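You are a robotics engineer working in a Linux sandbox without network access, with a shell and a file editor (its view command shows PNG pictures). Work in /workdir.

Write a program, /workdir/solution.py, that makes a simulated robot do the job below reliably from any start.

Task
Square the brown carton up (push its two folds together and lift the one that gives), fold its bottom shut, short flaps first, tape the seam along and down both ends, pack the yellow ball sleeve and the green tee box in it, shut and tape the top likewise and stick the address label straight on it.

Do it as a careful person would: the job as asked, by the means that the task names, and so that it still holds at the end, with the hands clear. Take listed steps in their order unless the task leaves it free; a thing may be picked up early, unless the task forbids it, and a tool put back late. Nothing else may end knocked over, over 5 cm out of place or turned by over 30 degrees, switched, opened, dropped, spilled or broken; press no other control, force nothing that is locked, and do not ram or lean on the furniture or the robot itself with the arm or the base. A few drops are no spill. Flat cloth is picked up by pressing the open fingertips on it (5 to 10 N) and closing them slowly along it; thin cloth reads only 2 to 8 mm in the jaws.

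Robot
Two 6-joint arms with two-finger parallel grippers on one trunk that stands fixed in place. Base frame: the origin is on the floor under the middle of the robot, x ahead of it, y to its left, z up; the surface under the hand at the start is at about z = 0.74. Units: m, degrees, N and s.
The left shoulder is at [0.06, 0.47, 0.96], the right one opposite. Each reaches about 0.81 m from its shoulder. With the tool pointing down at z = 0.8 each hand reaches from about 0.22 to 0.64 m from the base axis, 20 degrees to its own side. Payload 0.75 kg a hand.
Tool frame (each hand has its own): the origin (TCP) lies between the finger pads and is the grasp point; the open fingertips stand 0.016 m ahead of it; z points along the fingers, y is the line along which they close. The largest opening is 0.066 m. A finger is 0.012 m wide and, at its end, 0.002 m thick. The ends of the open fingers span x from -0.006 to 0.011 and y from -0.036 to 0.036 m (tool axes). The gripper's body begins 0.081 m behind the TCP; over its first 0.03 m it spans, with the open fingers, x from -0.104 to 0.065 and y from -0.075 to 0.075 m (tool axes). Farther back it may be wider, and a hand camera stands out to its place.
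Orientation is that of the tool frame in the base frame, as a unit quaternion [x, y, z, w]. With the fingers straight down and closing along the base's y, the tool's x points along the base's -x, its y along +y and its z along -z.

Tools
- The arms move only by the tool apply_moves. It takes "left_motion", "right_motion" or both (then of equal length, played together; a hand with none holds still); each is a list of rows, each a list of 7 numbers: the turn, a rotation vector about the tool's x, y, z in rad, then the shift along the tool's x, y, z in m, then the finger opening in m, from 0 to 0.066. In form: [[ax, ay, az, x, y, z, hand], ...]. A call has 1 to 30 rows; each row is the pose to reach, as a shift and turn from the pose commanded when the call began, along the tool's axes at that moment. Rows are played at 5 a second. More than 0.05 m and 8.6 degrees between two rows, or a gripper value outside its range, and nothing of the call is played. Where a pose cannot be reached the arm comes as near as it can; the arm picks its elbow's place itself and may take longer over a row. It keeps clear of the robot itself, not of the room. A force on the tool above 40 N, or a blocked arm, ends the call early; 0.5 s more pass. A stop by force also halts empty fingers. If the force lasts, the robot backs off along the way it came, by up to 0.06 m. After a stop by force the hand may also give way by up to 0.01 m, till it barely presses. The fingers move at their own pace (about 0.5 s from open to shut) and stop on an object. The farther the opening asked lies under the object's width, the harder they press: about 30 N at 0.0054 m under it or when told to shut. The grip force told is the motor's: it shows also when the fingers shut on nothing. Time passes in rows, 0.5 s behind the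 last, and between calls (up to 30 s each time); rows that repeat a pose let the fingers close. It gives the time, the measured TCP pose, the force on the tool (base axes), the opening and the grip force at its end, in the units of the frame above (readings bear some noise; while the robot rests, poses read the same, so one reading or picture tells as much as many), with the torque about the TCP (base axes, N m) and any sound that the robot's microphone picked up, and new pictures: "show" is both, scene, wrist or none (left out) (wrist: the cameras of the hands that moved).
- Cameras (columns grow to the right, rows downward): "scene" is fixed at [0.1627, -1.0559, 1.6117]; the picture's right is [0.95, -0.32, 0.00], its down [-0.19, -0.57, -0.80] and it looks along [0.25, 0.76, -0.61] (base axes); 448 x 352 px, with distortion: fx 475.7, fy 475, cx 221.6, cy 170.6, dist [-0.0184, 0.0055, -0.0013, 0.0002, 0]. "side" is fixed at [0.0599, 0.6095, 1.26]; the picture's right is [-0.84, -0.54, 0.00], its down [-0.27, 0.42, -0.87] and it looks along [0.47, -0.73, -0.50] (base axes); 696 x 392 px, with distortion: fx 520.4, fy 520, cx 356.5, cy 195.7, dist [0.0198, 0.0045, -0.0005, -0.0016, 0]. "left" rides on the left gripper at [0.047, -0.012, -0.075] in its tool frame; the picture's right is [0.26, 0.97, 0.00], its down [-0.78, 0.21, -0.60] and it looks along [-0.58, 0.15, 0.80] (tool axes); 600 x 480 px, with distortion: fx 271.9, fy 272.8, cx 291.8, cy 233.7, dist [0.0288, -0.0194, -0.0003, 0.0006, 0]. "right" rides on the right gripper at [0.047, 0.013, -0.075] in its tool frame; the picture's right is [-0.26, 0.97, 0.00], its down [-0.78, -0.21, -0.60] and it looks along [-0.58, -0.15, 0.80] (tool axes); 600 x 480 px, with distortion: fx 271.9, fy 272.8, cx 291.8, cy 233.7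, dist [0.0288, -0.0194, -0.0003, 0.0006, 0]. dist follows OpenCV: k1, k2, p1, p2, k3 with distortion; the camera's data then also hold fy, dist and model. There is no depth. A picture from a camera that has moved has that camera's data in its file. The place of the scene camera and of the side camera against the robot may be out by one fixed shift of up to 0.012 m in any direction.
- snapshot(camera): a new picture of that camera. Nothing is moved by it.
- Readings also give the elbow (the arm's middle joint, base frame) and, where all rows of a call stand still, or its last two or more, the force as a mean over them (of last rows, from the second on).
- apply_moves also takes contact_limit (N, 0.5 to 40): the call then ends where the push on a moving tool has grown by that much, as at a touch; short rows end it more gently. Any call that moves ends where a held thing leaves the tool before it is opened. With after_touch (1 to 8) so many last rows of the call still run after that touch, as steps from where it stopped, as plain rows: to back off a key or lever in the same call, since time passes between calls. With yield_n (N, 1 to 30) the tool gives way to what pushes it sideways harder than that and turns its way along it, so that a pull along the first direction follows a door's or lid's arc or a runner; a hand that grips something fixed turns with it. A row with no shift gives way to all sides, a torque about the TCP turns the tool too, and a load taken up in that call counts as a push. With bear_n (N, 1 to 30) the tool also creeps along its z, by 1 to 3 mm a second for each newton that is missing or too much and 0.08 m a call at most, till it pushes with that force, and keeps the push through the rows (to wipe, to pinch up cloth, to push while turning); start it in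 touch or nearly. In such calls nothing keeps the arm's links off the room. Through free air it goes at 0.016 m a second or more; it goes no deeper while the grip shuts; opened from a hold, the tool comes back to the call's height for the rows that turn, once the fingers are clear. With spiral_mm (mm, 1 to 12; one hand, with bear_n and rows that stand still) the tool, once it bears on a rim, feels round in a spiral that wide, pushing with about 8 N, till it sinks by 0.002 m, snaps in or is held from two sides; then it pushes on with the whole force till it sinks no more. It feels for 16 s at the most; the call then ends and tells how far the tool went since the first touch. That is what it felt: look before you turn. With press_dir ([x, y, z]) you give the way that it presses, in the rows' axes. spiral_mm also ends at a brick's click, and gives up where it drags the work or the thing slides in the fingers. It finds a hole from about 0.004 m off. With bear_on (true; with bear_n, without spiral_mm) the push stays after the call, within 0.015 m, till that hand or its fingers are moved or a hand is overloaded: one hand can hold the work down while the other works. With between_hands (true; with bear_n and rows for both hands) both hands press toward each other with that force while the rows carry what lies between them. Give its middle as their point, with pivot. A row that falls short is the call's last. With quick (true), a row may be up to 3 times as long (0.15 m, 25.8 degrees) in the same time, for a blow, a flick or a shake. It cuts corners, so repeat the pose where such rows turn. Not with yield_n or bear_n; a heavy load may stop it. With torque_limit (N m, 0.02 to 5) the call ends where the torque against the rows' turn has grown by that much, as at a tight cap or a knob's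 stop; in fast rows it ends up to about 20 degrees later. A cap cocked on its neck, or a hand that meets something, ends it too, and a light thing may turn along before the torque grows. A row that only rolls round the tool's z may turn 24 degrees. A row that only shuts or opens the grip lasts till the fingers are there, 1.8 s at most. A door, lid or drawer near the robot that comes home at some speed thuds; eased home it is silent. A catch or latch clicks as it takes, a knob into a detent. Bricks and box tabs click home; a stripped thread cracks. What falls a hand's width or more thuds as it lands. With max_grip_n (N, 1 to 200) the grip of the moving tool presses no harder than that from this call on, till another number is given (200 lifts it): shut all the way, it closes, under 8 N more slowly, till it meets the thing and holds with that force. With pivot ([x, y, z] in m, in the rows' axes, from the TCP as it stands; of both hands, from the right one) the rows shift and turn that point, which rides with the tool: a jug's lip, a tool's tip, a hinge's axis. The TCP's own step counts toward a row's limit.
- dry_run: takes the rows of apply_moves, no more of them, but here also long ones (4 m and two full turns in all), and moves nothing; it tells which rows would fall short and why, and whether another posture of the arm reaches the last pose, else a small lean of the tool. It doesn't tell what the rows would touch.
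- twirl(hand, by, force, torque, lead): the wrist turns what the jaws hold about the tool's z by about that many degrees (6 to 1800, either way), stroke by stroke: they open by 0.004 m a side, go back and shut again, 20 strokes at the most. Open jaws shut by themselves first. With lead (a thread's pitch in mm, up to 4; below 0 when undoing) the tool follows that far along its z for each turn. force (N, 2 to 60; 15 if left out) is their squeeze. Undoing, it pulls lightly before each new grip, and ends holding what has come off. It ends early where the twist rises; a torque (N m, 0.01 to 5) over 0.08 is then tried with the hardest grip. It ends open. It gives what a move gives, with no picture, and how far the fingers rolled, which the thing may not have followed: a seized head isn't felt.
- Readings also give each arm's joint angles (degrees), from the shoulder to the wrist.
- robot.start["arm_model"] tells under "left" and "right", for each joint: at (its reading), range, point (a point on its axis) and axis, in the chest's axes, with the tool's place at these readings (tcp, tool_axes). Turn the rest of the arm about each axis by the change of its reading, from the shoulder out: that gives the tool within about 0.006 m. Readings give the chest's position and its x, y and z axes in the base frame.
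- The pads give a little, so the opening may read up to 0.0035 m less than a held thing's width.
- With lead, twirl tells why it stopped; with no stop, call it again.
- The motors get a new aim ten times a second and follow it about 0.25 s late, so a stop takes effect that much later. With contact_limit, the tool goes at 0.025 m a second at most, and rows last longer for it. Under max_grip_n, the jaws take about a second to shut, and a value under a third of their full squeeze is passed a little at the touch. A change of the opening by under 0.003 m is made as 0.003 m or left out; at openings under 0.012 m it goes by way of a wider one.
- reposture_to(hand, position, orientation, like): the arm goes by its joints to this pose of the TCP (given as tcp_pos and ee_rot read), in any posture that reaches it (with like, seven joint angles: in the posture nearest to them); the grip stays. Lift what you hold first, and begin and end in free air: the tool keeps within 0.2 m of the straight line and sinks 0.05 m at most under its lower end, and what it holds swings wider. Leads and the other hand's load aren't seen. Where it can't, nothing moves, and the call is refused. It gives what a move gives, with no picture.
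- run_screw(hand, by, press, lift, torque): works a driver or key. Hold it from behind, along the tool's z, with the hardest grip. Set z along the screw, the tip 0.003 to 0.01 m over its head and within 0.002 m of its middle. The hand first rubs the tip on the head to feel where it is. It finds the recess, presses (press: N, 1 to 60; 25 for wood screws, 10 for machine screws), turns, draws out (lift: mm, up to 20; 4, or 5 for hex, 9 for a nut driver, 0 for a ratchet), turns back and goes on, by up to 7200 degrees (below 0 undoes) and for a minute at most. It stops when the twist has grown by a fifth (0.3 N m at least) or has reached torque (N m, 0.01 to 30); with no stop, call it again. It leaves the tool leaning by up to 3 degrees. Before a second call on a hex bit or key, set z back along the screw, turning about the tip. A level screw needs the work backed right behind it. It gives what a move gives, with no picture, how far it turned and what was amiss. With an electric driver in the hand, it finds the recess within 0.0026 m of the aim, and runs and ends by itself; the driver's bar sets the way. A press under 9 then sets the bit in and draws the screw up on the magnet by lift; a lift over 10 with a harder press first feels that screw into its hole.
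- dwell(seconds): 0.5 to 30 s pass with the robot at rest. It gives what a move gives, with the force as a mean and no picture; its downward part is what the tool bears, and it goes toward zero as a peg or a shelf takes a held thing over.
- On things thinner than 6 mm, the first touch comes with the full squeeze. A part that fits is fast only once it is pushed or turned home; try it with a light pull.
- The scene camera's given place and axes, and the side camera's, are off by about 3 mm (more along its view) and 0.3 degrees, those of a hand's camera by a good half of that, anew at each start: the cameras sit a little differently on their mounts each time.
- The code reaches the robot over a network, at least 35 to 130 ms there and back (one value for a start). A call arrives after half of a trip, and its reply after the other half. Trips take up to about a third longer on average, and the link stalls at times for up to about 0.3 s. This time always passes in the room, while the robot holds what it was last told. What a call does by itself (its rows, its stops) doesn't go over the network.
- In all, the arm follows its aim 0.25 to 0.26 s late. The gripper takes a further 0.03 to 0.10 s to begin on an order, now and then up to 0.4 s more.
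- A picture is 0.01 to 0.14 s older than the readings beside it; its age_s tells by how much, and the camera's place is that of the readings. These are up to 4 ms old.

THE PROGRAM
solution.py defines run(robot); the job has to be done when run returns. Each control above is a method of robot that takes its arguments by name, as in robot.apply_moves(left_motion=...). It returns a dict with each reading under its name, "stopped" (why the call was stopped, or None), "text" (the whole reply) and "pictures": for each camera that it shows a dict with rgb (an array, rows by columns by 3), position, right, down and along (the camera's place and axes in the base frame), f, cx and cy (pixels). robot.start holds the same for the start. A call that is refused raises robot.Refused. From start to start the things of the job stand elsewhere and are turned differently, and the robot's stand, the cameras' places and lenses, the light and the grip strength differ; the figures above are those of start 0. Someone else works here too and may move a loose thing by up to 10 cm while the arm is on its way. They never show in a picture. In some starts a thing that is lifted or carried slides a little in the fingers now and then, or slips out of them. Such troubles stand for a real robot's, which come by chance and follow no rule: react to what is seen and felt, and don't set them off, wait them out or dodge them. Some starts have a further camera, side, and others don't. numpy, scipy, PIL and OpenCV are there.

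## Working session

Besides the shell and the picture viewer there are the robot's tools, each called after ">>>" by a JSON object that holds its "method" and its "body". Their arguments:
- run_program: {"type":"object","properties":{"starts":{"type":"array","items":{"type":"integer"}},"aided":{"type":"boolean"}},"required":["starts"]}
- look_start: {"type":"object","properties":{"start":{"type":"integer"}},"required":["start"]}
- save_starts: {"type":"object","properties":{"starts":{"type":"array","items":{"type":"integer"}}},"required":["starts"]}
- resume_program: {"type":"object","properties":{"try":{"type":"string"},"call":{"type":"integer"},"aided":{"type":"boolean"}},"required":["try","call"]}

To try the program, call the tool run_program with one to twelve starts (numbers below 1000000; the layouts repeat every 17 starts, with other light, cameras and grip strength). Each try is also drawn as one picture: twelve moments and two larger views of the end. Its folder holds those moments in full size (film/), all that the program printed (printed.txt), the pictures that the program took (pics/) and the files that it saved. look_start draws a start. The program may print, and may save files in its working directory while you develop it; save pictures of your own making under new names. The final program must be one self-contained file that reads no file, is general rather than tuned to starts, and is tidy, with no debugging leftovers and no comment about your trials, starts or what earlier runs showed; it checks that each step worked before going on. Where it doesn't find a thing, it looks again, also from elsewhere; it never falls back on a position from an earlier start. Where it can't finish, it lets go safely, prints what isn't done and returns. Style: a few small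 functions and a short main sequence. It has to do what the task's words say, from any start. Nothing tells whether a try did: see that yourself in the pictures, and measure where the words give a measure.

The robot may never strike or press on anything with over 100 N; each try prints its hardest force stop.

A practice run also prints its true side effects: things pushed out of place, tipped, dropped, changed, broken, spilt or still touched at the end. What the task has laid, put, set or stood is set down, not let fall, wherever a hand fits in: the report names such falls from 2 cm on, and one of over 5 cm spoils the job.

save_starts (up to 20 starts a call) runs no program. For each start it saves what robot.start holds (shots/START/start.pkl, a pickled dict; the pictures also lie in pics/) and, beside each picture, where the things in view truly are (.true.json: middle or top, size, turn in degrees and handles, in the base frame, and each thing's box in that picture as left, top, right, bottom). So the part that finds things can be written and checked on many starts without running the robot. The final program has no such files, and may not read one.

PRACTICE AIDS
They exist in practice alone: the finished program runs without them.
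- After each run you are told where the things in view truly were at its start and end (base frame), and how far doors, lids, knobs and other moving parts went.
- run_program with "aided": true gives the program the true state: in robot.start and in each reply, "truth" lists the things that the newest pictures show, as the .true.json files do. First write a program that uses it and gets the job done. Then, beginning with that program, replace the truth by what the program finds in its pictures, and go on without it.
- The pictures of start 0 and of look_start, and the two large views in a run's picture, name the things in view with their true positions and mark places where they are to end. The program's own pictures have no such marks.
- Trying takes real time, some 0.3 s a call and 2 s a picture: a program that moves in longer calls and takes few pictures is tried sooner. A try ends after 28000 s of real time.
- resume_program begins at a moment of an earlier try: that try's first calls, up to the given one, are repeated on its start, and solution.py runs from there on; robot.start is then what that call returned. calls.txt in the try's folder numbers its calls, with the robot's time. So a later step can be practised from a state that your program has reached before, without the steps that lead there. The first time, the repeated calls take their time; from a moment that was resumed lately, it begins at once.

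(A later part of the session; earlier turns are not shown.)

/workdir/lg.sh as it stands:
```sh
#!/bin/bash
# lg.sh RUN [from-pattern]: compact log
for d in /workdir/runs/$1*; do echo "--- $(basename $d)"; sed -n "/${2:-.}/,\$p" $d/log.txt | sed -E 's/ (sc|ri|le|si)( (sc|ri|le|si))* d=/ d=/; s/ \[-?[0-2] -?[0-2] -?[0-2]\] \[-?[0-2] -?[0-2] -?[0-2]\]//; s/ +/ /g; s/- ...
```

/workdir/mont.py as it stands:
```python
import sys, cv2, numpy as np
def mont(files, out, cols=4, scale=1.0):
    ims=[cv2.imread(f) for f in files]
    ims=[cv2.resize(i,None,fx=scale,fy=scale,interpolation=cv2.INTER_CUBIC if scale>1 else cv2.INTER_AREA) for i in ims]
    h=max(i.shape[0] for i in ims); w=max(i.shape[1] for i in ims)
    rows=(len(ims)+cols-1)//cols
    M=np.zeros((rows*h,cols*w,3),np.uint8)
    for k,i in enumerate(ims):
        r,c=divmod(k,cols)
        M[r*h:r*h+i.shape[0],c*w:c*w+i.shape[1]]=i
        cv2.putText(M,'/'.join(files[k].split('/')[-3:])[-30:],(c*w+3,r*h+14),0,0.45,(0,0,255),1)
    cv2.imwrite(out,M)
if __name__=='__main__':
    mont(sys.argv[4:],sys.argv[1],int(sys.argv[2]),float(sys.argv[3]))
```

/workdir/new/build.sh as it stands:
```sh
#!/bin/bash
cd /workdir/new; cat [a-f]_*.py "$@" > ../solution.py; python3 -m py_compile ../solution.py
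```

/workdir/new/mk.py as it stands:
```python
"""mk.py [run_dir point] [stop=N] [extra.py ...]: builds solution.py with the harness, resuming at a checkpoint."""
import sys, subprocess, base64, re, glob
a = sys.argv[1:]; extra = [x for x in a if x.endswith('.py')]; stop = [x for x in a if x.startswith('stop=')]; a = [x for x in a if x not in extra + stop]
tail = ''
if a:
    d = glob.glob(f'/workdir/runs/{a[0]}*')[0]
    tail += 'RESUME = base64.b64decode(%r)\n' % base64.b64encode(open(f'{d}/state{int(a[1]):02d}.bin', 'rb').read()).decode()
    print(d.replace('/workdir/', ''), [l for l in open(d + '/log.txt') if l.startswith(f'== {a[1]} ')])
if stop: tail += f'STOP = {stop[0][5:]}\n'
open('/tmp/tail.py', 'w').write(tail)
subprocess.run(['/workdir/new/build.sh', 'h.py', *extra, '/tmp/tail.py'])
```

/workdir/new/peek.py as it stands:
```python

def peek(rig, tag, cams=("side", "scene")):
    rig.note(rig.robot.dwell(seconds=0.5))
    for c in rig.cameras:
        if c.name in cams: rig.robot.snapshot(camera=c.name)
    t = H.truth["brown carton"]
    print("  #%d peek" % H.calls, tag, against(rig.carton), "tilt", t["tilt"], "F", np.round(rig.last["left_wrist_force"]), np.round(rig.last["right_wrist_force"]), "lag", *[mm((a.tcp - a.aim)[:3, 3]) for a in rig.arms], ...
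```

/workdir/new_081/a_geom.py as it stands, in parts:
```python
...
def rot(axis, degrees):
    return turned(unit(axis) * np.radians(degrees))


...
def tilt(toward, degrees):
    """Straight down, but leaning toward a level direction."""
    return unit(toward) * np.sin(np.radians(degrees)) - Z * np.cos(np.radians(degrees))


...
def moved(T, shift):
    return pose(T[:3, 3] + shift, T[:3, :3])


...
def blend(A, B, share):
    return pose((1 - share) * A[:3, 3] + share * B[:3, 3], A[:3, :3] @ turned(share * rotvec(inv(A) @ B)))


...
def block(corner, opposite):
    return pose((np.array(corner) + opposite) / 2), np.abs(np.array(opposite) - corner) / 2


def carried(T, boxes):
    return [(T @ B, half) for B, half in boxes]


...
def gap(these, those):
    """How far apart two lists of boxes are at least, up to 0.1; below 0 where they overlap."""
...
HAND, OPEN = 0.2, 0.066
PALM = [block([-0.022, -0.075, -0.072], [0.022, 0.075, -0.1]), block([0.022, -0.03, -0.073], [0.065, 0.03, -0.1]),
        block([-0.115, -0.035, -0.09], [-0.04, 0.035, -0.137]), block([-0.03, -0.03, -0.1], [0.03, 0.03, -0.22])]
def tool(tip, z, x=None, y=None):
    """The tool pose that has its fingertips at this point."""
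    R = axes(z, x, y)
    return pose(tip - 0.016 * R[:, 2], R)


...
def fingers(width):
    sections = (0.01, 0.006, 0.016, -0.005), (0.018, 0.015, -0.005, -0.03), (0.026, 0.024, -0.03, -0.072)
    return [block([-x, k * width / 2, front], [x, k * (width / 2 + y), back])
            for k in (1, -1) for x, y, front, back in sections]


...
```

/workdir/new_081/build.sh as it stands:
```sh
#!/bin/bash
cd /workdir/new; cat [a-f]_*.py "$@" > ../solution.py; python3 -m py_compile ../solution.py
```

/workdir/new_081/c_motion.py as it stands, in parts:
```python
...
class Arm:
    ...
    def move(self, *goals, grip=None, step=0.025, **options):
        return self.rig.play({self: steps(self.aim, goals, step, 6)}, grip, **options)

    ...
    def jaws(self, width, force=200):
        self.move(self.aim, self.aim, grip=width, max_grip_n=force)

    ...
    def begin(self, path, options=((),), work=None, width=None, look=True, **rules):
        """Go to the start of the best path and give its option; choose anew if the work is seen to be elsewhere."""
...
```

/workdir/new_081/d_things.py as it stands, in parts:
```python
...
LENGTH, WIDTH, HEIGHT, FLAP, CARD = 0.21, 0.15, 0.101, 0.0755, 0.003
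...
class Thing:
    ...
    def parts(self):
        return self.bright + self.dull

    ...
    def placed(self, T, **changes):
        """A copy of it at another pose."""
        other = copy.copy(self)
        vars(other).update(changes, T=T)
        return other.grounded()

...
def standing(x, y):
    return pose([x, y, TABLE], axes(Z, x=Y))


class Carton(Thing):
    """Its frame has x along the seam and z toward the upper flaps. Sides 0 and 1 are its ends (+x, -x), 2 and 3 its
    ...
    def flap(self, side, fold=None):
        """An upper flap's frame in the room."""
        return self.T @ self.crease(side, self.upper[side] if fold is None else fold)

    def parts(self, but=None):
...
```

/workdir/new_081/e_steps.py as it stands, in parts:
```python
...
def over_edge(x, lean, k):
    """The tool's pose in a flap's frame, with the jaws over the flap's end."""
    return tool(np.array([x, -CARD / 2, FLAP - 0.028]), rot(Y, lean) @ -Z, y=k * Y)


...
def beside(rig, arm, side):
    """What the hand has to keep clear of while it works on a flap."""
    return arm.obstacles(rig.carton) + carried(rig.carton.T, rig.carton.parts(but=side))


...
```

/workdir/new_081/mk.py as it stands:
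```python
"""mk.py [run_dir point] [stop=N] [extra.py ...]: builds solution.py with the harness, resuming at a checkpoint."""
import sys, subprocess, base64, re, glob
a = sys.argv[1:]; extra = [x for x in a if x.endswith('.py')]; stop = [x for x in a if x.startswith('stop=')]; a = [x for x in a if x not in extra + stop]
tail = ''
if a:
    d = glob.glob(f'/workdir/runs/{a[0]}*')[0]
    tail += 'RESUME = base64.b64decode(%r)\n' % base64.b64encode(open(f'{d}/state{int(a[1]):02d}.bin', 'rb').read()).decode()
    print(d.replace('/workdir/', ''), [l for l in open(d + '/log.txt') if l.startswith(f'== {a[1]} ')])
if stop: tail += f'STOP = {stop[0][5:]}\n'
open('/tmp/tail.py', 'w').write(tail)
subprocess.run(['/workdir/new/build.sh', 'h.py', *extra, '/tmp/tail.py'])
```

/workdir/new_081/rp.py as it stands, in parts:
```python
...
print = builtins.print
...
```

```bash
cd /workdir && cat runs/082_start25/log.txt | grep -E "peek|see" | cut -c1-200; ls runs/082_start25/pics | tail -16 | tr '\n' ' '; python3 mont.py v/a.png 4 0.6 $(ls runs/082_start25/pics/*side.png | tail -9 | head -8)
```

```text
  #272 see shut_right/crease_short carton 0.94 sc ri le si d=7 [1 0 -1] [-0 0 -0] [411 -42] 90 sk 76  err [3 1 0] -0 w76
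  #286 see shut_right/hold carton 0.95 sc ri le si d=11 [0 -0 -1] [0 1 -1] [414 -41] 90 sk 77 [ 0 12  0 -1] err [3 -0 0] 1 w77 b 0 11 0 -2
  #301 see shut_right/push_short carton 0.79 0.76 sc ri le si d=7 [-0 0 -0] [1 0 -0] [414 -40] 91 sk 78 [ 2 11 -7  2] err [4 -3 0] 1 w77 b -0 11 -3 -1
  #306 peek 0 err [4 -4 0] 1 w77 b -0 11 -3 -1 tilt 88 F [ 2. -2. -1.] [-3. -3. -0.] lag [-1 1 -2] [-0 1 1] w 2.5
  #310 peek 22 err [4 -4 0] 0 w85 b -0 13 -3 -1 tilt 88 F [ 1. -1. -1.] [-3. -4. -0.] lag [-1 1 -2] [2 -1 1] w 2.5
  #314 peek 37 err [2 -5 0] 0 w94 b -0 18 -4 -1 tilt 89 F [ 1.  0. -1.] [-4. -4.  0.] lag [2 2 -2] [4 -3 3] w 2.5
  #318 peek 52 err [2 -6 0] -1 w106 b -0 18 -4 -1 tilt 89 F [ 1.  1. -2.] [-3. -6.  1.] lag [2 2 -1] [6 -5 2] w 2.5
  #322 peek 66 err [1 -6 0] -1 w113 b -0 19 -6 -1 tilt 90 F [-0.  0.  0.] [-2. -6.  2.] lag [2 3 -1] [11 -8 2] w 2.5
  #326 peek 81 err [1 -7 0] 0 w117 b -0 19 -7 -1 tilt 90 F [-2.  3. -2.] [ 3. -5.  3.] lag [1 4 -2] [14 -10 3] w 2.5
  #330 peek 95 err [3 -7 0] 0 w126 b -0 10 -4 -1 tilt 90 F [-2.  2. -2.] [ 3. -3.  5.] lag [1 4 -2] [9 -7 1] w 2.5
  #334 peek 110 err [3 -7 0] -1 w126 b -0 10 -4 -1 tilt 90 F [-0.  2. -2.] [ 1. -5. 18.] lag [1 4 -2] [11 -5 15] w 2.5
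365_scene.json 365_scene.png 366_side.json 366_side.png 369_scene.json 369_scene.png 370_side.json 370_side.png 371_scene.json 371_scene.png 372_right.json 372_right.png 373_left.json 373_left.png 374_side.json 374_side.png 
```

View /workdir/v/a.png

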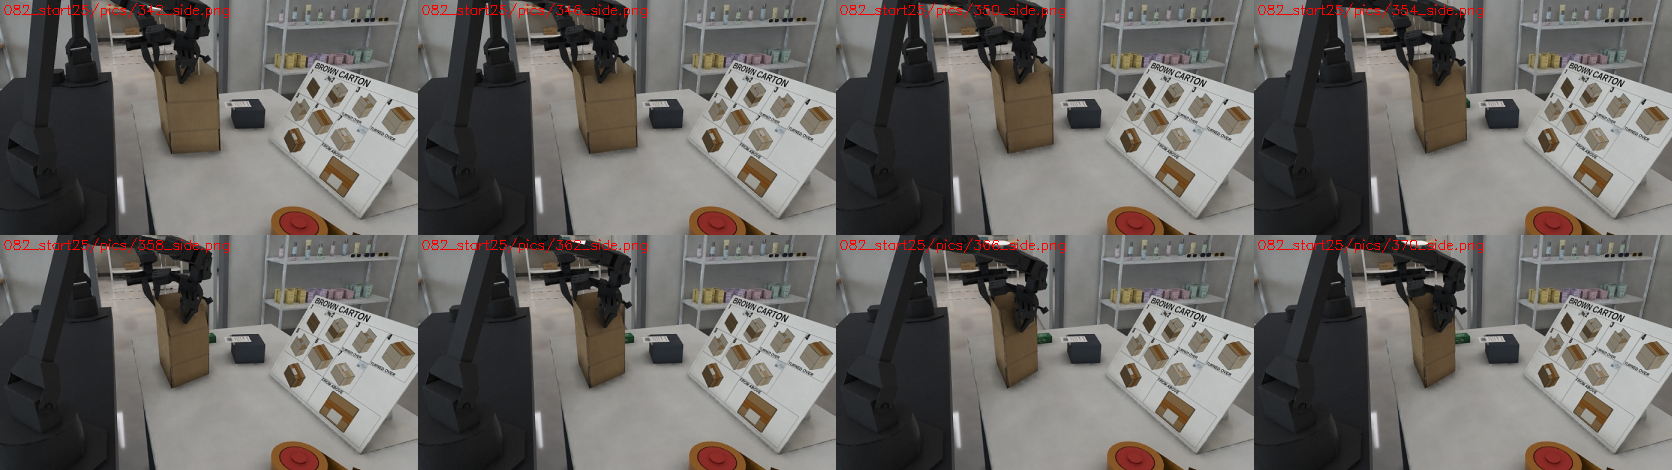

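```bash
cd /workdir/new && cat b_vision.py
```

```text
# ---------------------------------------------------------------- vision

def sample(image, pixels):
    pixels = np.asarray(pixels, np.float32)
    rows = pixels.reshape(-1, pixels.shape[-2], 2)
    values = cv2.remap(image, rows[..., 0], rows[..., 1], cv2.INTER_LINEAR)
    return values.reshape(pixels.shape[:-1] + image.shape[2:])


class Camera:
    """A lens, its pose (on the tool, if an arm carries it) and the tint in which it shows the table."""

    def __init__(self, name, picture, mount, arm):
        self.name, self.mount, self.arm, self.white = name, mount, arm, np.zeros(3)
        self.size = np.shape(picture["rgb"])[:2]
        self.K = np.array([[picture["f"], 0, picture["cx"]], [0, picture.get("fy", picture["f"]), picture["cy"]], Z])
        self.dist = np.array(picture.get("dist", np.zeros(5)), float)

    def pixels(self, points):
        x, y = np.moveaxis(points[..., :2] / np.maximum(points[..., 2:], 0.002), -1, 0)
        k1, k2, p1, p2, _ = self.dist
        r2 = np.minimum(x * x + y * y, 2.2)
        scale = 1 + k1 * r2 + k2 * r2 * r2 + 2 * (p1 * np.clip(y, -2, 2) + p2 * np.clip(x, -2, 2))
        pixels = np.stack([x * scale + p2 * r2, y * scale + p1 * r2], -1) * np.diag(self.K)[:2] + self.K[:2, 2]
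        return np.where(points[..., 2:] > 0, pixels, -1e4)

    def rays(self, pixels):
        flat = cv2.undistortPoints(np.asarray(pixels, float).reshape(-1, 1, 2), self.K, self.dist)[:, 0]
        return unit(np.column_stack([flat, np.ones(len(flat))]))


class View:
    """What a camera sees from the pose T; `free` is where no part of the robot is in the picture."""

    def __init__(self, camera, T):
        self.camera, self.T, self.free = camera, T, np.ones(camera.size, np.uint8)

    def without(self, boxes):
        for box in boxes:
            points = at(inv(self.T), corners([box]))
            if points[:, 2].max() > 0.005:
                points[:, 2] = np.maximum(points[:, 2], 0.005)
                cv2.fillConvexPoly(self.free, cv2.convexHull(self.camera.pixels(points).astype(np.int32)), 0)
        self.free = cv2.erode(self.free, np.ones((9, 9), np.uint8))
        return self

    def develop(self, picture):
        """Take in the picture. A tint is the logarithm of red over green, green over blue and brightness."""
        self.rgb = np.asarray(picture["rgb"])
        logs = np.log(cv2.GaussianBlur(self.rgb.astype(np.float32), (0, 0), 0.9) + 6)
        self.tint = (logs @ [[1, 0, 1 / 3], [-1, 1, 1 / 3], [0, -1, 1 / 3]] - self.camera.white).astype(np.float32)
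        return self

    def posed(self, T):
        other = copy.copy(self)
        other.T = T
        return other

    def project(self, points):
        return self.camera.pixels(at(inv(self.T), points))

    def sees(self, points):
        return sample(self.free, self.project(points)) > 0

    def hits(self, boxes, pixels):
        return first_hit(boxes, self.T[:3, 3], self.camera.rays(pixels) @ self.T[:3, :3].T)

    def likeness(self, colour):
        """From 1 where the picture has this colour to -1 where it has another; 0 where the robot is."""
        unlike = (((self.tint - colour.tint) / colour.spread) ** 2).sum(-1)
        return ((2 / (1 + unlike ** 2) - 1) * self.free).astype(np.float32)


class Colour:
    """A tint, how much it may vary, and the mix of tints that best sets it off from what is around."""

    def __init__(self, tint, spread, contrast):
        self.tint, self.spread, self.contrast = np.array([tint, spread, contrast], np.float32)


def solve(misses, x, spread, scale):
    """One least squares step that plays down misses beyond `scale`; x is expected within `spread` of zero."""
    free = np.flatnonzero(spread)
    miss = misses(x)
    slopes = np.column_stack([(misses(x + 1e-3 * spread * u) - miss) / 1e-3 for u in np.eye(len(x))[free]])
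    weighed = slopes.T * 0.05 / (1 + (miss / scale) ** 2) ** 2
    step = np.zeros(len(x))
    step[free] = np.linalg.solve(weighed @ slopes + np.eye(len(free)), weighed @ miss + x[free] / spread[free])
    return x - spread * step


class Matches:
    """The features that two of the views share: for each, the two views' indices and its ray in either camera."""

    def __init__(self, views):
        sift, features, found = cv2.SIFT_create(contrastThreshold=0.02), [], []
        for index, view in enumerate(views):
            points, looks = sift.detectAndCompute(cv2.cvtColor(view.rgb, cv2.COLOR_RGB2GRAY), view.free)
            if len(points) > 1:
                features.append((index, view.camera.rays([p.pt for p in points]), np.float32(unit(np.sqrt(looks)))))
        for (i, rays_i, looks_i), (j, rays_j, looks_j) in combinations(features, 2):
            unlike = 1 - looks_i @ looks_j.T
            best, (first, second) = unlike.argmin(1), np.partition(unlike, 1, axis=1)[:, :2].T
            sure = np.flatnonzero((unlike.argmin(0)[best] == np.arange(len(best))) & (first < 0.64 * second))
            found.append((np.tile([i, j], (len(sure), 1)), np.stack([rays_i[sure], rays_j[best[sure]]], 1)))
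        self.pairs, self.rays = map(np.concatenate, zip(*found))

    def lines(self, views):
        """The first camera's place, the way to the second one, and the two rays in the room."""
        T = np.array([view.T for view in views])[self.pairs]
        return T[:, 0, :3, 3], T[:, 1, :3, 3] - T[:, 0, :3, 3], *np.einsum("nkij,nkj->kni", T[..., :3, :3], self.rays)

    def misses(self, views):
        """By about how many pixels the two rays miss each other."""
        _, base, a, b = self.lines(views)
        across_a, across_b = np.cross(base, a), np.cross(base, b)
        return 270 * (across_a * b).sum(1) / np.sqrt((across_a ** 2 + across_b ** 2).sum(1) + 1e-12)

    def places(self, views):
        origin, base, a, b = self.lines(views)
        normal = np.cross(a, b)
        depth = (np.cross(base, b) * normal).sum(1) / ((normal ** 2).sum(1) + 1e-12)
        good = (np.abs(self.misses(views)) < 1) & (depth > 0) & (np.linalg.norm(normal, axis=1) > 0.1)
        return (origin + depth[:, None] * a)[good]


def scatter(boxes, count):
    """Points spread through the boxes, more of them in the larger ones."""
    area = np.array([np.sort(half)[1:].prod() for _, half in boxes])
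    return place(boxes, RANDOM.choice(len(boxes), count, p=area / area.sum()), RANDOM.uniform(-1, 1, (count, 3)))


def search(views, patches, centre, spread):
    """The slide and turn, of about `spread` at most, that bring patches, each a colour and boxes, to where they are seen."""
    clues = [(scatter(boxes, 80 // len(patches)) - centre, [cv2.GaussianBlur(view.likeness(colour), (0, 0), 2) for view in views])
             for colour, boxes in patches]
    tries = RANDOM.uniform(-1, 1, (int(400 + 3e4 * spread[0] * spread[1]), 3)) * spread
    tries[0] = 0
    for blur in 0.8 ** np.arange(12):
        score = 0
        for points, images in clues:
            flat = (points @ [1, 1j, 0]) * np.exp(1j * tries[:, 2:]) + tries[:, :2] @ [[1], [1j]]
            placed = centre + np.stack(np.broadcast_arrays(flat.real, flat.imag, points[:, 2]), -1)
            score += sum(sample(image, view.project(placed)).mean(1) for view, image in zip(views, images))
        best = tries[np.argsort(-score)[:20]]
        tries = np.vstack([best, np.repeat(best, 20, 0) + RANDOM.normal(size=(400, 3)) * blur * [0.02, 0.02, spread[2] / 3]])
    return pose(centre + np.r_[best[0, :2], 0], turned(best[0, 2] * Z)) @ pose(-centre)


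def edge_points(boxes, spacing=0.006):
    """Points along the boxes' edges, as `place` takes them, and each one's direction."""
    owner, local, along = [], [], []
    for (index, (_, half)), k in product(enumerate(boxes), range(3)):
        n = int(2 * half[k] / spacing)
        for a, b in product((1, -1), repeat=2) if n > 1 else ():
            local += [np.roll([(2 * np.arange(n) + 1) / n - 1, [a] * n, [b] * n], k, axis=0).T]
            owner, along = owner + [index] * n, along + [np.eye(3)[k]] * n
    return np.array(owner), np.vstack(local), np.array(along)


def outline(view, thing, others):
    """The edge points that lie on a thing's outline in a view, with their pixels and outward directions."""
    boxes = thing.looks()
    owner, local, along = edge_points(boxes)
    points = place(boxes, owner, local)
    pixels = view.project(points)
    out = unit((view.project(place(boxes, owner, local + 0.01 * along)) - pixels + 1e-9) @ [[0, -1], [1, 0]])
    ahead, behind = (np.isfinite(view.hits(boxes, pixels + k * out)) for k in (0.4, -0.4))
    out[ahead] *= -1
    keep = (ahead != behind) & np.isinf(view.hits(boxes + carried(thing.T, thing.vague), pixels + 4 * out)) & view.sees(points)
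    keep &= first_hit(others, view.T[:3, 3], points - view.T[:3, 3]) > 1
    return owner[keep], local[keep], pixels[keep], out[keep]


def seek_edges(view, colour, pixels, out, reach):
    """From each pixel, the place along its direction where the colour ends, and whether there is one."""
    offsets = np.arange(-reach - 2, reach + 3)
    lines, across = pixels[:, None] + offsets[:, None] * out[:, None], out[:, None, ::-1] * [1, -1]
    values = sum(sample(view.tint, lines + k * across) for k in (-1.5, 0, 1.5)) @ colour.contrast / 3
    free = sample(view.free, lines) > 0
    fall = (values[:, :-2] - values[:, 2:]) * (free[:, :-2] & free[:, 2:])
    before, here, after = fall[:, :-2], fall[:, 1:-1], fall[:, 2:]
    merit = (np.minimum(here, 0.2) + 0.3 * here) * np.exp(-0.5 * (offsets[2:-2] / reach) ** 2)
    best = np.arange(len(pixels)), np.argmax(merit * (here >= np.maximum(before, after)), 1)
    fine = np.clip(0.5 * (after - before)[best] / np.maximum((2 * here - before - after)[best], 1e-6), -0.5, 0.5)
    return pixels + (offsets[2:-2][best[1]] + fine)[:, None] * out, here[best] > 0.07


def fit(scene, x, spread, others, reaches=(20, 14, 10, 6, 4, 3), more=lambda views: []):
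    """Find x so that scene(x), views and things, has the outlines that are seen; gives x and the share that fits."""
    for reach in reaches:
        (views, things), edges, count = scene(x), [], 0
        for (i, view), (k, thing) in product(enumerate(views), enumerate(things)):
            hiding = others + [box for other in things if other is not thing for box in other.boxes()]
            owner, local, pixels, out = outline(view, thing, hiding)
            if len(owner):
                found, clear = seek_edges(view, thing.colour, pixels, out, reach)
                edges.append((i, k, owner[clear], local[clear], found[clear], out[clear]))
                count += len(owner)

        def misses(x):
            views, things = scene(x)
            boxes = [thing.looks() for thing in things]
            return np.concatenate([more(views)] + [((views[i].project(place(boxes[k], owner, local)) - found) * out).sum(1)
                                                   for i, k, owner, local, found, out in edges])

        for _ in range(2):
            x = solve(misses, x, spread, max(1.5, reach / 3))
    return x, (np.abs(misses(x)) < 2.5).sum() / max(count, 30)
```

```bash
cd /workdir/new && cat > /tmp/x.py <<'E'

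def push_short(rig, carton, side, to):
    arm, near = rig.arms[side], 1 - 2 * side

    def pushing(option, folds, off=0.0):
        sway, lean, k = option
        tips = [rot(X, -a) @ [0.056 * near, -CARD - 0.002 - off, 0.063] for a in folds]
        return [carton.flap(side, 0) @ tool(tip, rot(Y, sway) @ tilt(Y, lean), x=k * X) for tip in tips]

    def path(*option):
        return pushing(option, [carton.upper[side]], 0.045) + pushing(option, np.linspace(carton.upper[side], to, 5))

    option = arm.begin(path, product((-near * 18, -near * 24), (15, 30), (1, -1)), carton, 0.0, boxes=beside(rig, arm, side))
    arm.move(*pushing(option, [carton.upper[side]], 0.008))
    folds = np.linspace(carton.upper[side], to, 28)
    for k in range(0, 28, 4):
        arm.move(*pushing(option, folds[k:k + 4]), step=0.005)
        peek(rig, "%.0f" % folds[k + 3], ("side",))
    carton.upper[side] = 90
    return pushing(option, np.linspace(to, 50, 8)) + pushing(option, [40], 0.04)


def pinch_short(rig, carton):
    arm = rig.right

    def path(x, sway, k):
        return [carton.flap(1, 0) @ tool(np.array([x, y, z]), rot(Y, -sway) @ -Z, x=k * X)
                for y, z in ((0.018, 0.07), (0.018, -0.026), (0, -0.026))]

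    above, wide, narrow = path(*arm.begin(path, product((0.015, 0.03, 0.04, 0.05), (10, 20, 30), (1, -1)), carton, OPEN,
                                          look=False, boxes=beside(rig, arm, 1), margin=0.02))
    peek(rig, "above", ("side",))
    arm.move(wide, step=0.008)
    peek(rig, "wide", ("side",))
    with suppress(Failed):  # the flap's end slips along the pad, which the robot may take for a loss
        arm.move(*[blend(wide, narrow, s) for s in (0.25, 0.5, 0.75)], grip=[0.055, 0.045, 0.035])
    with suppress(Failed):
        arm.move(narrow, narrow, grip=0.009)
    peek(rig, "narrow w=%.1f f=%.1f" % (arm.width * 1000, rig.last["right_grip_force"]), ("side",))
    with suppress(Failed):
        arm.jaws(0, 10)
    peek(rig, "shut w=%.1f f=%.1f" % (arm.width * 1000, rig.last["right_grip_force"]), ("side",))
    with suppress(Failed):
        arm.move(*[blend(narrow, wide, s) for s in (0.5, 1, 1)], grip=[0.04, 0.055, 0.055])
    arm.move(wide, above, grip=0.055)
    peek(rig, "done", ("side",))
    carton.upper[1] = 90
E
python3 mk.py 081_start25 7 stop=8 peek.py /tmp/x.py
```

```text
runs/081_start25 ['== 7 shut_right carton #263 t=381 cpu=90\n']
```

>>> {"method": "resume_program", "body": {"try": "runs/081_start25", "call": 263, "aided": true}}

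```text
start 25: the program ran to its end; ended at 479 s after 91 calls; force stops 0; side effects: mail carton front bottom is still touched; picture: runs/083_start25/film.png
truly, at the start (base frame, m): brown carton middle [0.4, -0.173, 0.742], turned -71.0 degrees; yellow ball sleeve middle [0.339, 0.072, 0.763], turned 125.0 degrees; brown carton inside top [0.358, -0.188, 0.818], turned -71.0 degrees; green tee box middle [0.491, 0.137, 0.755], turned -112.0 degrees; address label middle [0.624, 0.046, 0.815], turned -103.0 degrees; brown carton left bottom flap middle [0.31, -0.173, 0.748], turned to 0.0 degrees (shut 90.0, open 0.0); brown carton left wall middle [0.39, -0.145, 0.748], turned to 2.0 degrees (shut 90.0, open 0.0); brown carton front bottom flap middle [0.316, -0.203, 0.742], turned to 0.0 degrees (shut 90.0, open 0.0); brown carton back bottom flap middle [0.365, -0.344, 0.751], turned to 0.0 degrees (shut 90.0, open 0.0); brown carton back wall middle [0.449, -0.315, 0.751], turned to 178.0 degrees (shut 90.0, open 0.0); brown carton left top flap middle [0.47, -0.117, 0.748], turned to 0.0 degrees (shut 90.0, open 0.0); brown carton front top flap middle [0.484, -0.144, 0.742], turned to 0.0 degrees (shut 90.0, open 0.0); brown carton right bottom flap middle [0.379, -0.371, 0.744], turned to -0.0 degrees (shut 90.0, open 0.0); brown carton right wall middle [0.459, -0.344, 0.744], turned to 2.0 degrees (shut 90.0, open 0.0); brown carton back top flap middle [0.533, -0.286, 0.751], turned to 0.0 degrees (shut 90.0, open 0.0); brown carton right top flap middle [0.539, -0.316, 0.744], turned to -0.0 degrees (shut 90.0, open 0.0)
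truly, at the end (base frame, m): brown carton middle [0.329, -0.022, 0.866], turned -90.0 degrees; yellow ball sleeve middle [0.488, 0.34, 0.763], turned -180.0 degrees; brown carton inside top [0.406, -0.022, 0.911], turned -90.0 degrees; green tee box middle [0.548, 0.246, 0.755], turned 1.0 degrees; address label middle [0.624, 0.046, 0.815], turned -103.0 degrees; brown carton front bottom flap middle [0.326, -0.022, 0.955], turned to -4.7 degrees (shut 90.0, open 0.0); brown carton left bottom flap middle [0.407, 0.081, 0.951], turned to -0.6 degrees (shut 90.0, open 0.0); brown carton back bottom flap middle [0.484, -0.03, 0.955], turned to -1.4 degrees (shut 90.0, open 0.0); brown carton right bottom flap middle [0.407, -0.1, 0.894], turned to 120.4 degrees (shut 90.0, open 0.0); brown carton left wall middle [0.407, 0.081, 0.867], turned to 87.0 degrees (shut 90.0, open 0.0); brown carton right wall middle [0.405, -0.133, 0.867], turned to 87.0 degrees (shut 90.0, open 0.0); brown carton back wall middle [0.483, -0.03, 0.867], turned to 93.0 degrees (shut 90.0, open 0.0); brown carton front top flap middle [0.33, -0.022, 0.778], turned to 0.6 degrees (shut 90.0, open 0.0); brown carton left top flap middle [0.407, 0.081, 0.782], turned to 0.0 degrees (shut 90.0, open 0.0); brown carton right top flap middle [0.405, -0.133, 0.782], turned to -0.0 degrees (shut 90.0, open 0.0); brown carton back top flap middle [0.482, -0.03, 0.778], turned to 0.6 degrees (shut 90.0, open 0.0)
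truly, parts that move: brown carton left bottom flap turns from 90 (shut) to 0 (open) degrees: 0 at the start, -0.6 to 0 on the way, -0.6 at the end; brown carton left wall turns from 90 (shut) to 0 (open) degrees: 2 at the start, 2 to 96.1 on the way, 87 at the end; brown carton front bottom flap turns from 90 (shut) to 0 (open) degrees: 0 at the start, -5.7 to 0.2 on the way, -4.7 at the end; brown carton back bottom flap turns from 90 (shut) to 0 (open) degrees: 0 at the start, -1.9 to 0.2 on the way, -1.4 at the end; brown carton back wall turns from 90 (shut) to 0 (open) degrees: 178 at the start, 83.9 to 178 on the way, 93 at the end; brown carton left top flap turns from 90 (shut) to 0 (open) degrees: 0 at the start, 0 to 0 on the way, 0 at the end; brown carton front top flap turns from 90 (shut) to 0 (open) degrees: 0 at the start, 0 to 1.9 on the way, 0.6 at the end; brown carton right bottom flap turns from 90 (shut) to 0 (open) degrees: -0 at the start, -0 to 172 on the way, 120.4 at the end
```

```bash
cd /workdir && ./lg.sh 083 | cut -c1-170
```

```text
--- 083_start25
== 7 shut_right #264 t=382 cpu=0
 #272 see shut_right/crease_short 0.94 d=7 [411 -42] 90 sk 76 err [3 1 0] 0 w76
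 r shut_right/crease_short cost -1.20 [0.035, -30.0, 1.0, 36.0] [ 54 13 84 -29 73 73]
 #275 grasp r shut_right/crease_short w=2.5 f=20
 #286 see shut_right/hold 0.95 d=9 [413 -40] 89 sk 77 [ 0 12 0 -1] err [2 0 0] 0 w77 b 0 11 0 -1
 l shut_right/hold cost 0.09 [30, 1] [ 46 8 90 23 61 -53]
 #289 grasp l shut_right/hold w=2.5 f=20
 #302 see shut_right/push_short 0.85 d=6 [412 -39] 91 sk 77 [ 2 12 -7 2] err [4 -2 -1] 1 w77 b -1 11 -3 -1
 r shut_right/push_short cost 0.17 [24, 15, 1] [ 33 14 87 27 86 -141]
 #307 peek 22 err [2 -3 0] 0 w84 b -1 16 -3 -1 tilt 88 F [ 0. -1. 0.] [-4. -4. 0.] lag [0 1 0] [4 -1 2] w 2.5
 #310 peek 37 err [0 -4 0] -1 w93 b -1 22 -4 -1 tilt 89 F [1. 0. 1.] [-5. -5. 0.] lag [1 2 0] [5 -3 3] w 2.5
 #313 peek 52 err [-1 -6 0] -1 w96 b -1 34 -5 -1 tilt 90 F [2. 1. 0.] [-3. -6. 4.] lag [4 3 0] [5 -3 5] w 2.5
 #316 peek 66 err [-1 -6 0] -1 w96 b -1 54 -5 -1 tilt 90 F [ 2. -1. 0.] [-4. -5. 4.] lag [4 3 0] [2 1 6] w 2.5
 #319 peek 81 err [-1 -6 0] -1 w93 b -1 73 -5 -1 tilt 90 F [0. 1. 0.] [0. -1. 5.] lag [3 3 0] [1 2 5] w 2.5
 #322 peek 95 err [0 -5 0] -1 w90 b -1 93 -4 -1 tilt 89 F [ 1. 0. 0.] [ 1. -1. 6.] lag [3 3 0] [2 0 4] w 2.5
 #325 peek 110 err [0 -5 0] 0 w87 b -1 111 -4 -1 tilt 89 F [ 1. 0. 0.] [2. 1. 5.] lag [2 3 0] [1 1 4] w 2.5
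 r shut_right/pinch_short cost 0.26 [0.05, 30.0, -1.0] [ 50 22 76 -29 70 70]
 #335 peek above err [2 -4 0] 0 w86 b -1 61 -4 -1 tilt 88 F [0. 0. -1.] [-4. -4. -1.] lag w 2.5
 #338 peek wide err [3 -4 -1] 0 w87 b -1 130 -5 -1 tilt 90 F [ 1. 0. 0.] [1. 1. 6.] lag [1 2 0] [1 4 6] w 2.5
 #342 peek narrow w=9.5 f=3.1 err [9 -2 -1] 2 w80 b -1 165 -5 -1 tilt 90 F [0. -2. -1.] [4. 5. 1.] lag [-3 0 0] [0 3 5] w 2.5
 #345 peek shut w=6.1 f=11.1 err [9 -2 -1] 2 w80 b -1 172 -5 -1 tilt 90 F [ 0. 0. -1.] [ 3. 3. 0.] lag [-3 0 0] [0 2 6] w 2.5
 #349 peek done err [8 -2 0] 1 w87 b -1 120 -5 -1 tilt 90 F [ 1. 0. -1.] [ 2. 0. -2.] lag [-3 0 0] [1 0 1] w 2.5
== 8 shut_left #350 t=478 cpu=4
end w87 b -1 120 -5 -1
```

```bash
cd /workdir/new && cat pl.py rp.py mock.py && cat > /tmp/t.py <<'E'
import sys; sys.path.insert(0, '/workdir/new')
exec(''.join(open('/workdir/new/%s.py' % f).read() for f in ('a_geom', 'b_vision', 'c_motion', 'd_things', 'e_steps')))
c = Carton().placed(standing(0.41, -0.04), skew=90.0)
for side, to in ((0, 99), (1, 110)):
  near = 1 - 2 * side
  for x, r, sway in ((0.042, 0.056, 15), (0.056, 0.063, 18), (0.056, 0.063, 24), (0.056, 0.063, 30)):
    for lean in (15, 30):
      for k in (1, -1):
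        Ts = [c.flap(side, 0) @ tool(rot(X, -a) @ [x * near, -CARD - 0.002, r], rot(Y, -near * sway) @ tilt(Y, lean), x=k * X) for a in np.linspace(10, to, 8)]
        body = [b for T in Ts for b in carried(T, PALM)]; fr = [b for T in Ts for b in carried(T, fingers(0))]
        fl = lambda s, a: carried(c.flap(s, a), [block([-0.105, -CARD, 0], [0.105, 0, FLAP])])
        print(side, x, sway, lean, k, 'body near %.0f far %.0f' % (1000 * gap(body, fl(2, 0)), 1000 * gap(body, fl(3, 0))), 'fingers near %.0f' % (1000 * gap(fr, fl(2, 0))),
              'sweep %.0f' % (1000 * gap(carried(Ts[-1], PALM + fingers(0)), [b for a in range(0, 80, 6) for b in fl(3, a)])))
E
python3 /tmp/t.py | grep -v "near -\|far -"
```

```text
"""Offline planning bench: rig(n) and top views."""
import sys
_a = sys.argv; sys.argv = ['x', '13']
exec(open('/workdir/new/mock.py').read().split("run(robot)\nbuiltins")[0]); sys.argv = _a; print = builtins.print
def rig_of(k):
    global n, st; n = k; st = pickle.load(open(f'/workdir/shots/{n}/start.pkl', 'rb'))
    global robot; robot = R(); rig = Rig(robot); look_round(rig); return rig
def top(rig, extra=(), title=''):
    im = np.full((210, 390, 3), 90, np.uint8); px = lambda p: np.int32(np.column_stack([(0.55 - p[:, 1]) * 300, (0.85 - p[:, 0]) * 300]))
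    def fill(bs, col, line=False):
        for b in bs:
            h = cv2.convexHull(px(corners([b]))); cv2.polylines(im, [h], True, col) if line else cv2.fillConvexPoly(im, h, col)
    fill([block([rig.near_edge, -0.8, 0], [1, rig.left_end, 1])], (225, 225, 225)); fill(rig.furniture[1:], (30, 30, 30))
    for t, col in zip((rig.carton, rig.sleeve, rig.tees, rig.feeder, rig.gun), ((150, 110, 60), (220, 220, 0), (0, 150, 0), (60, 60, 110), (200, 40, 30))): fill(t.boxes(), col)
    for bs, col in extra: fill(bs, col, True)
    cv2.putText(im, title, (3, 14), 0, 0.45, (255, 0, 255)); return im
def sheet(ims, cols=4, out='/workdir/v/a.png'):
    ims = ims + [0 * ims[0]] * (-len(ims) % cols)
    cv2.imwrite(out, np.vstack([np.hstack(ims[k:k + cols]) for k in range(0, len(ims), cols)])[..., ::-1])
"""Replay helpers: loc(run, call) gives the rig before that locate and its views."""
import glob, pickle, os, json, builtins
os.makedirs('/tmp/rp', exist_ok=True); os.chdir('/tmp/rp')
for f in sorted(glob.glob('/workdir/new/[a-f]_*.py')) + ['/workdir/new/h.py']: exec(compile(open(f).read(), f, 'exec'))
print = builtins.print
def rundir(run): return glob.glob(f'/workdir/runs/{run}*')[0]
def pic_of(d, call):
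    """The picture that call number `call` returned."""
    calls = [l.split() for l in open(d + '/calls.txt')]; snaps = [int(c[0]) for c in calls if c[-1] == 'snapshot']
    fs = sorted([f for f in glob.glob(d + '/pics/*.png') if '/000_' not in f], key=lambda f: int(os.path.basename(f).split('_')[0]))
    return fs[snaps.index(call) - len(snaps)]
def loc(run, call):
    d = rundir(run); c, snaps, blob, truth, last = next(l for l in pickle.load(open(d + '/locs.pkl', 'rb')) if l[0] == call)
    objs, (things, k) = restore(blob); rig = objs['rig']; rig.note(last); H.truth, H.calls, H.rig = truth, c, rig
    return rig, [shot(rig, pic_of(d, s)) for s in snaps if s <= call], things, k
def shot(rig, f):
    cam = next(c for c in rig.cameras if f.endswith('_' + c.name + '.png'))
    if cam.arm:
        j = json.load(open(f[:-3] + 'json')); T = pose(j['position'], axes(j['along'], x=j['right'])) @ inv(cam.mount)
        q = min(cam.arm.nominal.solutions(T), key=lambda q: np.abs(q - cam.arm.q).sum(), default=cam.arm.q)
        if np.abs(q - cam.arm.q).max() > 0.1: rig.last = dict(rig.last, **{cam.name + '_joint angles': np.insert(np.degrees(q), 2, 0)})
    return rig.view(cam).develop({'rgb': cv2.imread(f)[..., ::-1].copy()})
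def draw(views, things, others=(), out='/workdir/v/a.png', scale=1.0, cols=2):
    ims = []
    for v in views:
        im = v.rgb.copy(); im[v.free == 0] //= 2
        for t in things:
            hiding = list(others) + [b for o in things if o is not t for b in o.boxes()]
            owner, local, px, out_ = outline(v, t, hiding)
            if len(owner):
                found, clear = seek_edges(v, t.colour, px, out_, 3); good = clear & (np.abs(((found - px) * out_).sum(1)) < 2.5)
                for p, g in zip(px, good): cv2.circle(im, tuple(np.int32(p)), 1, (0, 255, 0) if g else (255, 0, 255), -1)
        im = cv2.resize(im, None, fx=scale, fy=scale); pad = np.zeros((int(480 * scale), int(700 * scale), 3), np.uint8); pad[:im.shape[0], :im.shape[1]] = im; ims.append(pad)
    ims += [0 * ims[0]] * (-len(ims) % cols)
    cv2.imwrite(out, np.vstack([np.hstack(ims[k:k + cols]) for k in range(0, len(ims), cols)])[..., ::-1])
"""mock.py [-v] layouts...: kinematics-only run of the code base."""
import sys, os, pickle, glob, time, subprocess
V = '-v' in sys.argv; args = [a for a in sys.argv[1:] if a != '-v']
if len(args) > 1:
    from concurrent.futures import ThreadPoolExecutor
    for o in ThreadPoolExecutor(2).map(lambda a: subprocess.run([sys.executable, __file__, a] + ['-v'] * V, capture_output=True, text=True, env=dict(os.environ, OMP_NUM_THREADS='1', OPENBLAS_NUM_THREADS='1')), args): print(o.stdout + o.stderr[-800:], end='', flush=True)
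    sys.exit()
n = int(args[0]); os.makedirs(f'/tmp/mock{n}', exist_ok=True); os.chdir(f'/tmp/mock{n}')
for f in sorted(glob.glob('/workdir/new/[a-f]_*.py')) + ['/workdir/new/h.py']: exec(compile(open(f).read(), f, 'exec'))
MOCK, VERBOSE = True, V
st = pickle.load(open(f'/workdir/shots/{n}/start.pkl', 'rb'))
class R:
    class Refused(Exception): pass
    def __init__(s): s.start = st; s.s = dict(st, stopped=None, text=''); s.q = {h: np.radians(np.delete(st[h + '_joint angles'], 2)) for h in SIDES}
    def out(s, dt):
        s.s = dict(s.s, time=s.s['time'] + dt, **{h + '_joint angles': np.insert(np.degrees(q), 2, 0) for h, q in s.q.items()}); return s.s
    def apply_moves(s, **k):
        for h in SIDES:
            if h + '_motion' in k:
                c = Chain(h); T = c.forward(s.q[h]); rows = k[h + '_motion']
                s.q[h] = c.follow(s.q[h], [T @ pose(w[3:6], turned(w[:3])) for w in rows])[-1]; s.s[h + '_width'] = rows[-1][6] or getattr(s, 'w', 0)
        return s.out(0.5 + len(rows) / 5)
    def reposture_to(s, hand, position, orientation, like): s.q[hand] = np.radians(np.delete(like, 2)); return s.out(2)
    def dwell(s, seconds): return s.out(seconds)
robot = R()
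Chain.lag = lambda *a: 0
Rig.locate = lambda *a, **k: 0.0
Rig.redder = lambda *a: float(sys._getframe(2).f_code.co_name != "flip")
_grasp0 = Arm.grasp
def _mg(arm, T, force, least, most):
    robot.w = max((least + most) / 2, 0); _grasp0(arm, T, force, least, most); robot.w = 0
Arm.grasp = _mg
def look_round(rig):
    Ts, (rig.near_edge, rig.left_end), rig.furniture = pickle.load(open('/workdir/new/layouts.pkl', 'rb'))[n]
    things = [Carton(), Cuboid("ball sleeve", YELLOW, 0.135, 0.046, 0.046), Cuboid("tee box", GREEN, 0.095, 0.05, 0.03), label_feeder(), tape_gun()]
    rig.carton, rig.sleeve, rig.tees, rig.feeder, rig.gun = rig.things = [t.placed(T) for t, T in zip(things, Ts)]
    for a in rig.arms: a.repose(HOME)
run(robot)
builtins.print(f'--- layout {n}\n' + ''.join(l for l in open('log.txt') if V or not l.startswith(('==', '   ', 'edges')) or l.startswith(('    ', '   why'))), end='')
0 0.042 15 15 -1 body near 22 far 25 fingers near 19 sweep -9
0 0.042 15 30 -1 body near 16 far 28 fingers near 18 sweep -14
0 0.056 18 15 -1 body near 18 far 34 fingers near 8 sweep -10
0 0.056 18 30 -1 body near 10 far 37 fingers near 6 sweep -14
0 0.056 24 15 -1 body near 23 far 26 fingers near 10 sweep -17
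0 0.056 24 30 -1 body near 14 far 29 fingers near 10 sweep -21
0 0.056 30 15 -1 body near 28 far 18 fingers near 10 sweep -25
0 0.056 30 30 -1 body near 19 far 22 fingers near 10 sweep -28
1 0.042 15 15 1 body near 13 far 25 fingers near 19 sweep -17
1 0.042 15 30 1 body near 8 far 28 fingers near 18 sweep -18
1 0.056 18 15 1 body near 7 far 34 fingers near 8 sweep -15
1 0.056 18 30 1 body near 1 far 37 fingers near 6 sweep -18
1 0.056 24 15 1 body near 13 far 26 fingers near 10 sweep -25
1 0.056 24 30 1 body near 6 far 29 fingers near 10 sweep -27
1 0.056 30 15 1 body near 19 far 18 fingers near 10 sweep -23
1 0.056 30 30 1 body near 12 far 22 fingers near 10 sweep -29
```

```bash
cd /workdir/new && cat > /tmp/t.py <<'E'
import sys; sys.path.insert(0, '/workdir/new')
exec(''.join(open('/workdir/new/%s.py' % f).read() for f in ('a_geom', 'b_vision', 'c_motion', 'd_things', 'e_steps')))
for skew in (74, 78, 80, 82, 84, 86, 90):
    c = Carton().placed(standing(0.41, -0.04), skew=float(skew)); boxes = carried(c.T, c.parts(but=1)); out = []
    for to in (30, 36, 42, 48):
        out.append(max(gap([b for a in np.linspace(0, to, 4) for b in carried(moved(c.flap(1, a), 0.002 * Z) @ over_edge(x, lean, k), PALM)], boxes) for x in (-0.035, 0, 0.035) for lean in range(-45, 46, 15) for k in (1, -1)))
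    print(skew, np.round(np.array(out) * 1000))
E
python3 /tmp/t.py; cd ..; ./lg.sh 081_start22 "== . square" | grep -v " cost 0" | head -40 | cut -c1-170;  ./lg.sh 081_start22 | head -7; ./lg.sh 081_start22 | grep places;  ./lg.sh 081_start22 | tail -3
```

```text
74 [32. 31. 30. 26.]
78 [28. 25. 24. 19.]
80 [31. 27. 21. 15.]
82 [34. 27. 21. 12.]
84 [32. 27. 22.  9.]
86 [31. 29. 23.  8.]
90 [26. 23. 19. 10.]
--- 081_start22
== 4 square #150 t=223 cpu=67
 #157 see slide/drag 0.99 d=2 [477 -250] 90 sk 2 err [-5 -2 0] 0 w2
 #159 press r slide/drag [0 0 0] [-5. -3. 14.]
 #166 see slide/drag 0.87 d=48 [408 -237] 85 sk 2 err [-6 -2 0] 0 w2
 #173 see slide/drag 0.87 d=0 [408 -237] 85 sk 2 err [-6 -2 0] 0 w2
 #175 press r slide/drag [0 0 0] [-5. -3. 15.]
 #182 see slide/drag 0.86 d=30 [375 -228] 82 sk 2 err [-6 -2 0] 0 w2
 #189 see slide/drag 0.86 d=0 [375 -227] 82 sk 2 err [-6 -2 0] 0 w2
 #191 press r slide/drag [0 0 -1] [-2. -2. 17.]
 #198 see slide/drag 0.84 d=11 [366 -225] 80 sk 2 err [-6 -4 0] 0 w2
 why: 6 of 6 options have postures
 why: 0.09 [0.015, 1.0] body label feeder -24 body furniture0 9 front 9 front furniture0 -4
 why: 0.12 [0.015, -1.0] body label feeder -26 body furniture0 9 front 9 front furniture0 -4
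 l square/push_folds cost inf None False
Beginning a step anew, as the left hand has no room for its work.
 #210 see 0.85 0.85 0.85 0.38 0.38 0.11 0.13 0.85 0.85 d=1 [365 -224] 80 sk 2 err [-6 -3 0] 0 w2
 why: 6 of 6 options have postures
 why: 0.10 [0.015, 1.0] body label feeder -24 body furniture0 9 front 9 front furniture0 -4
 why: 0.13 [0.015, -1.0] body label feeder -26 body furniture0 9 front 9 front furniture0 -4
 l square/push_folds cost inf None False
Beginning a step anew, as the left hand has no room for its work.
 #224 see 0.85 0.85 0.85 0.34 0.24 0.06 0.05 0.84 0.85 d=0 [366 -225] 80 sk 2 err [-6 -4 0] 0 w2
 why: 6 of 6 options have postures
 why: 0.10 [0.015, 1.0] body label feeder -24 body furniture0 9 front 9 front furniture0 -4
 why: 0.13 [0.015, -1.0] body label feeder -26 body furniture0 9 front 9 front furniture0 -4
 l square/push_folds cost inf None False
Beginning a step anew, as the left hand has no room for its work.
 #238 see 0.85 0.85 0.85 0.38 0.38 0.06 0.06 0.85 0.85 d=0 [366 -225] 80 sk 2 err [-6 -4 0] 0 w2
 why: 6 of 6 options have postures
 why: 0.10 [0.015, 1.0] body label feeder -24 body furniture0 9 front 9 front furniture0 -4
 why: 0.13 [0.015, -1.0] body label feeder -26 body furniture0 9 front 9 front furniture0 -4
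 l square/push_folds cost inf None False
Beginning a step anew, as the left hand has no room for its work.
 #252 see 0.85 0.87 0.85 0.34 0.37 0.12 0.09 0.85 0.85 d=0 [366 -225] 80 sk 2 err [-6 -4 0] 0 w2
 why: 6 of 6 options have postures
 why: 0.10 [0.015, 1.0] body label feeder -24 body furniture0 9 front 9 front furniture0 -4
 why: 0.13 [0.015, -1.0] body label feeder -26 body furniture0 9 front 9 front furniture0 -4
 l square/push_folds cost inf None False
Beginning a step anew, as the left hand has no room for its work.
--- 081_start22
edges 0.200 0.395 clutter ['[642 -362 743 773 45 1024]'] [0.06, 0.9, 0.08, 0.83, 0.09, 0.81, 0.06, 0.93, 0.0, 0.88, 0.12, 0.9, 0.09, 0.98, 0.03, 0.94]
 [477 -251 746] 90 err [-5 -3 0] 0 w2
 ball sleeve [281 143 763] -111 err [-4 0 0] 0 tilt 0
 tee box [373 66 755] 92 err [-5 -2 0] -1 tilt 
 label feeder [484 16 815] 2 err [-5 -2 0] -1 tilt 
 tape gun [511 -586 769] -6 err [-7 -2 0] 1 tilt 0
places [350 -140] [330 30] [360 -220] 100 [489 252] 1 [490 340] 180
FAILED #283 <run_path>.Failed: the left hand has no room for its work

end w2
```

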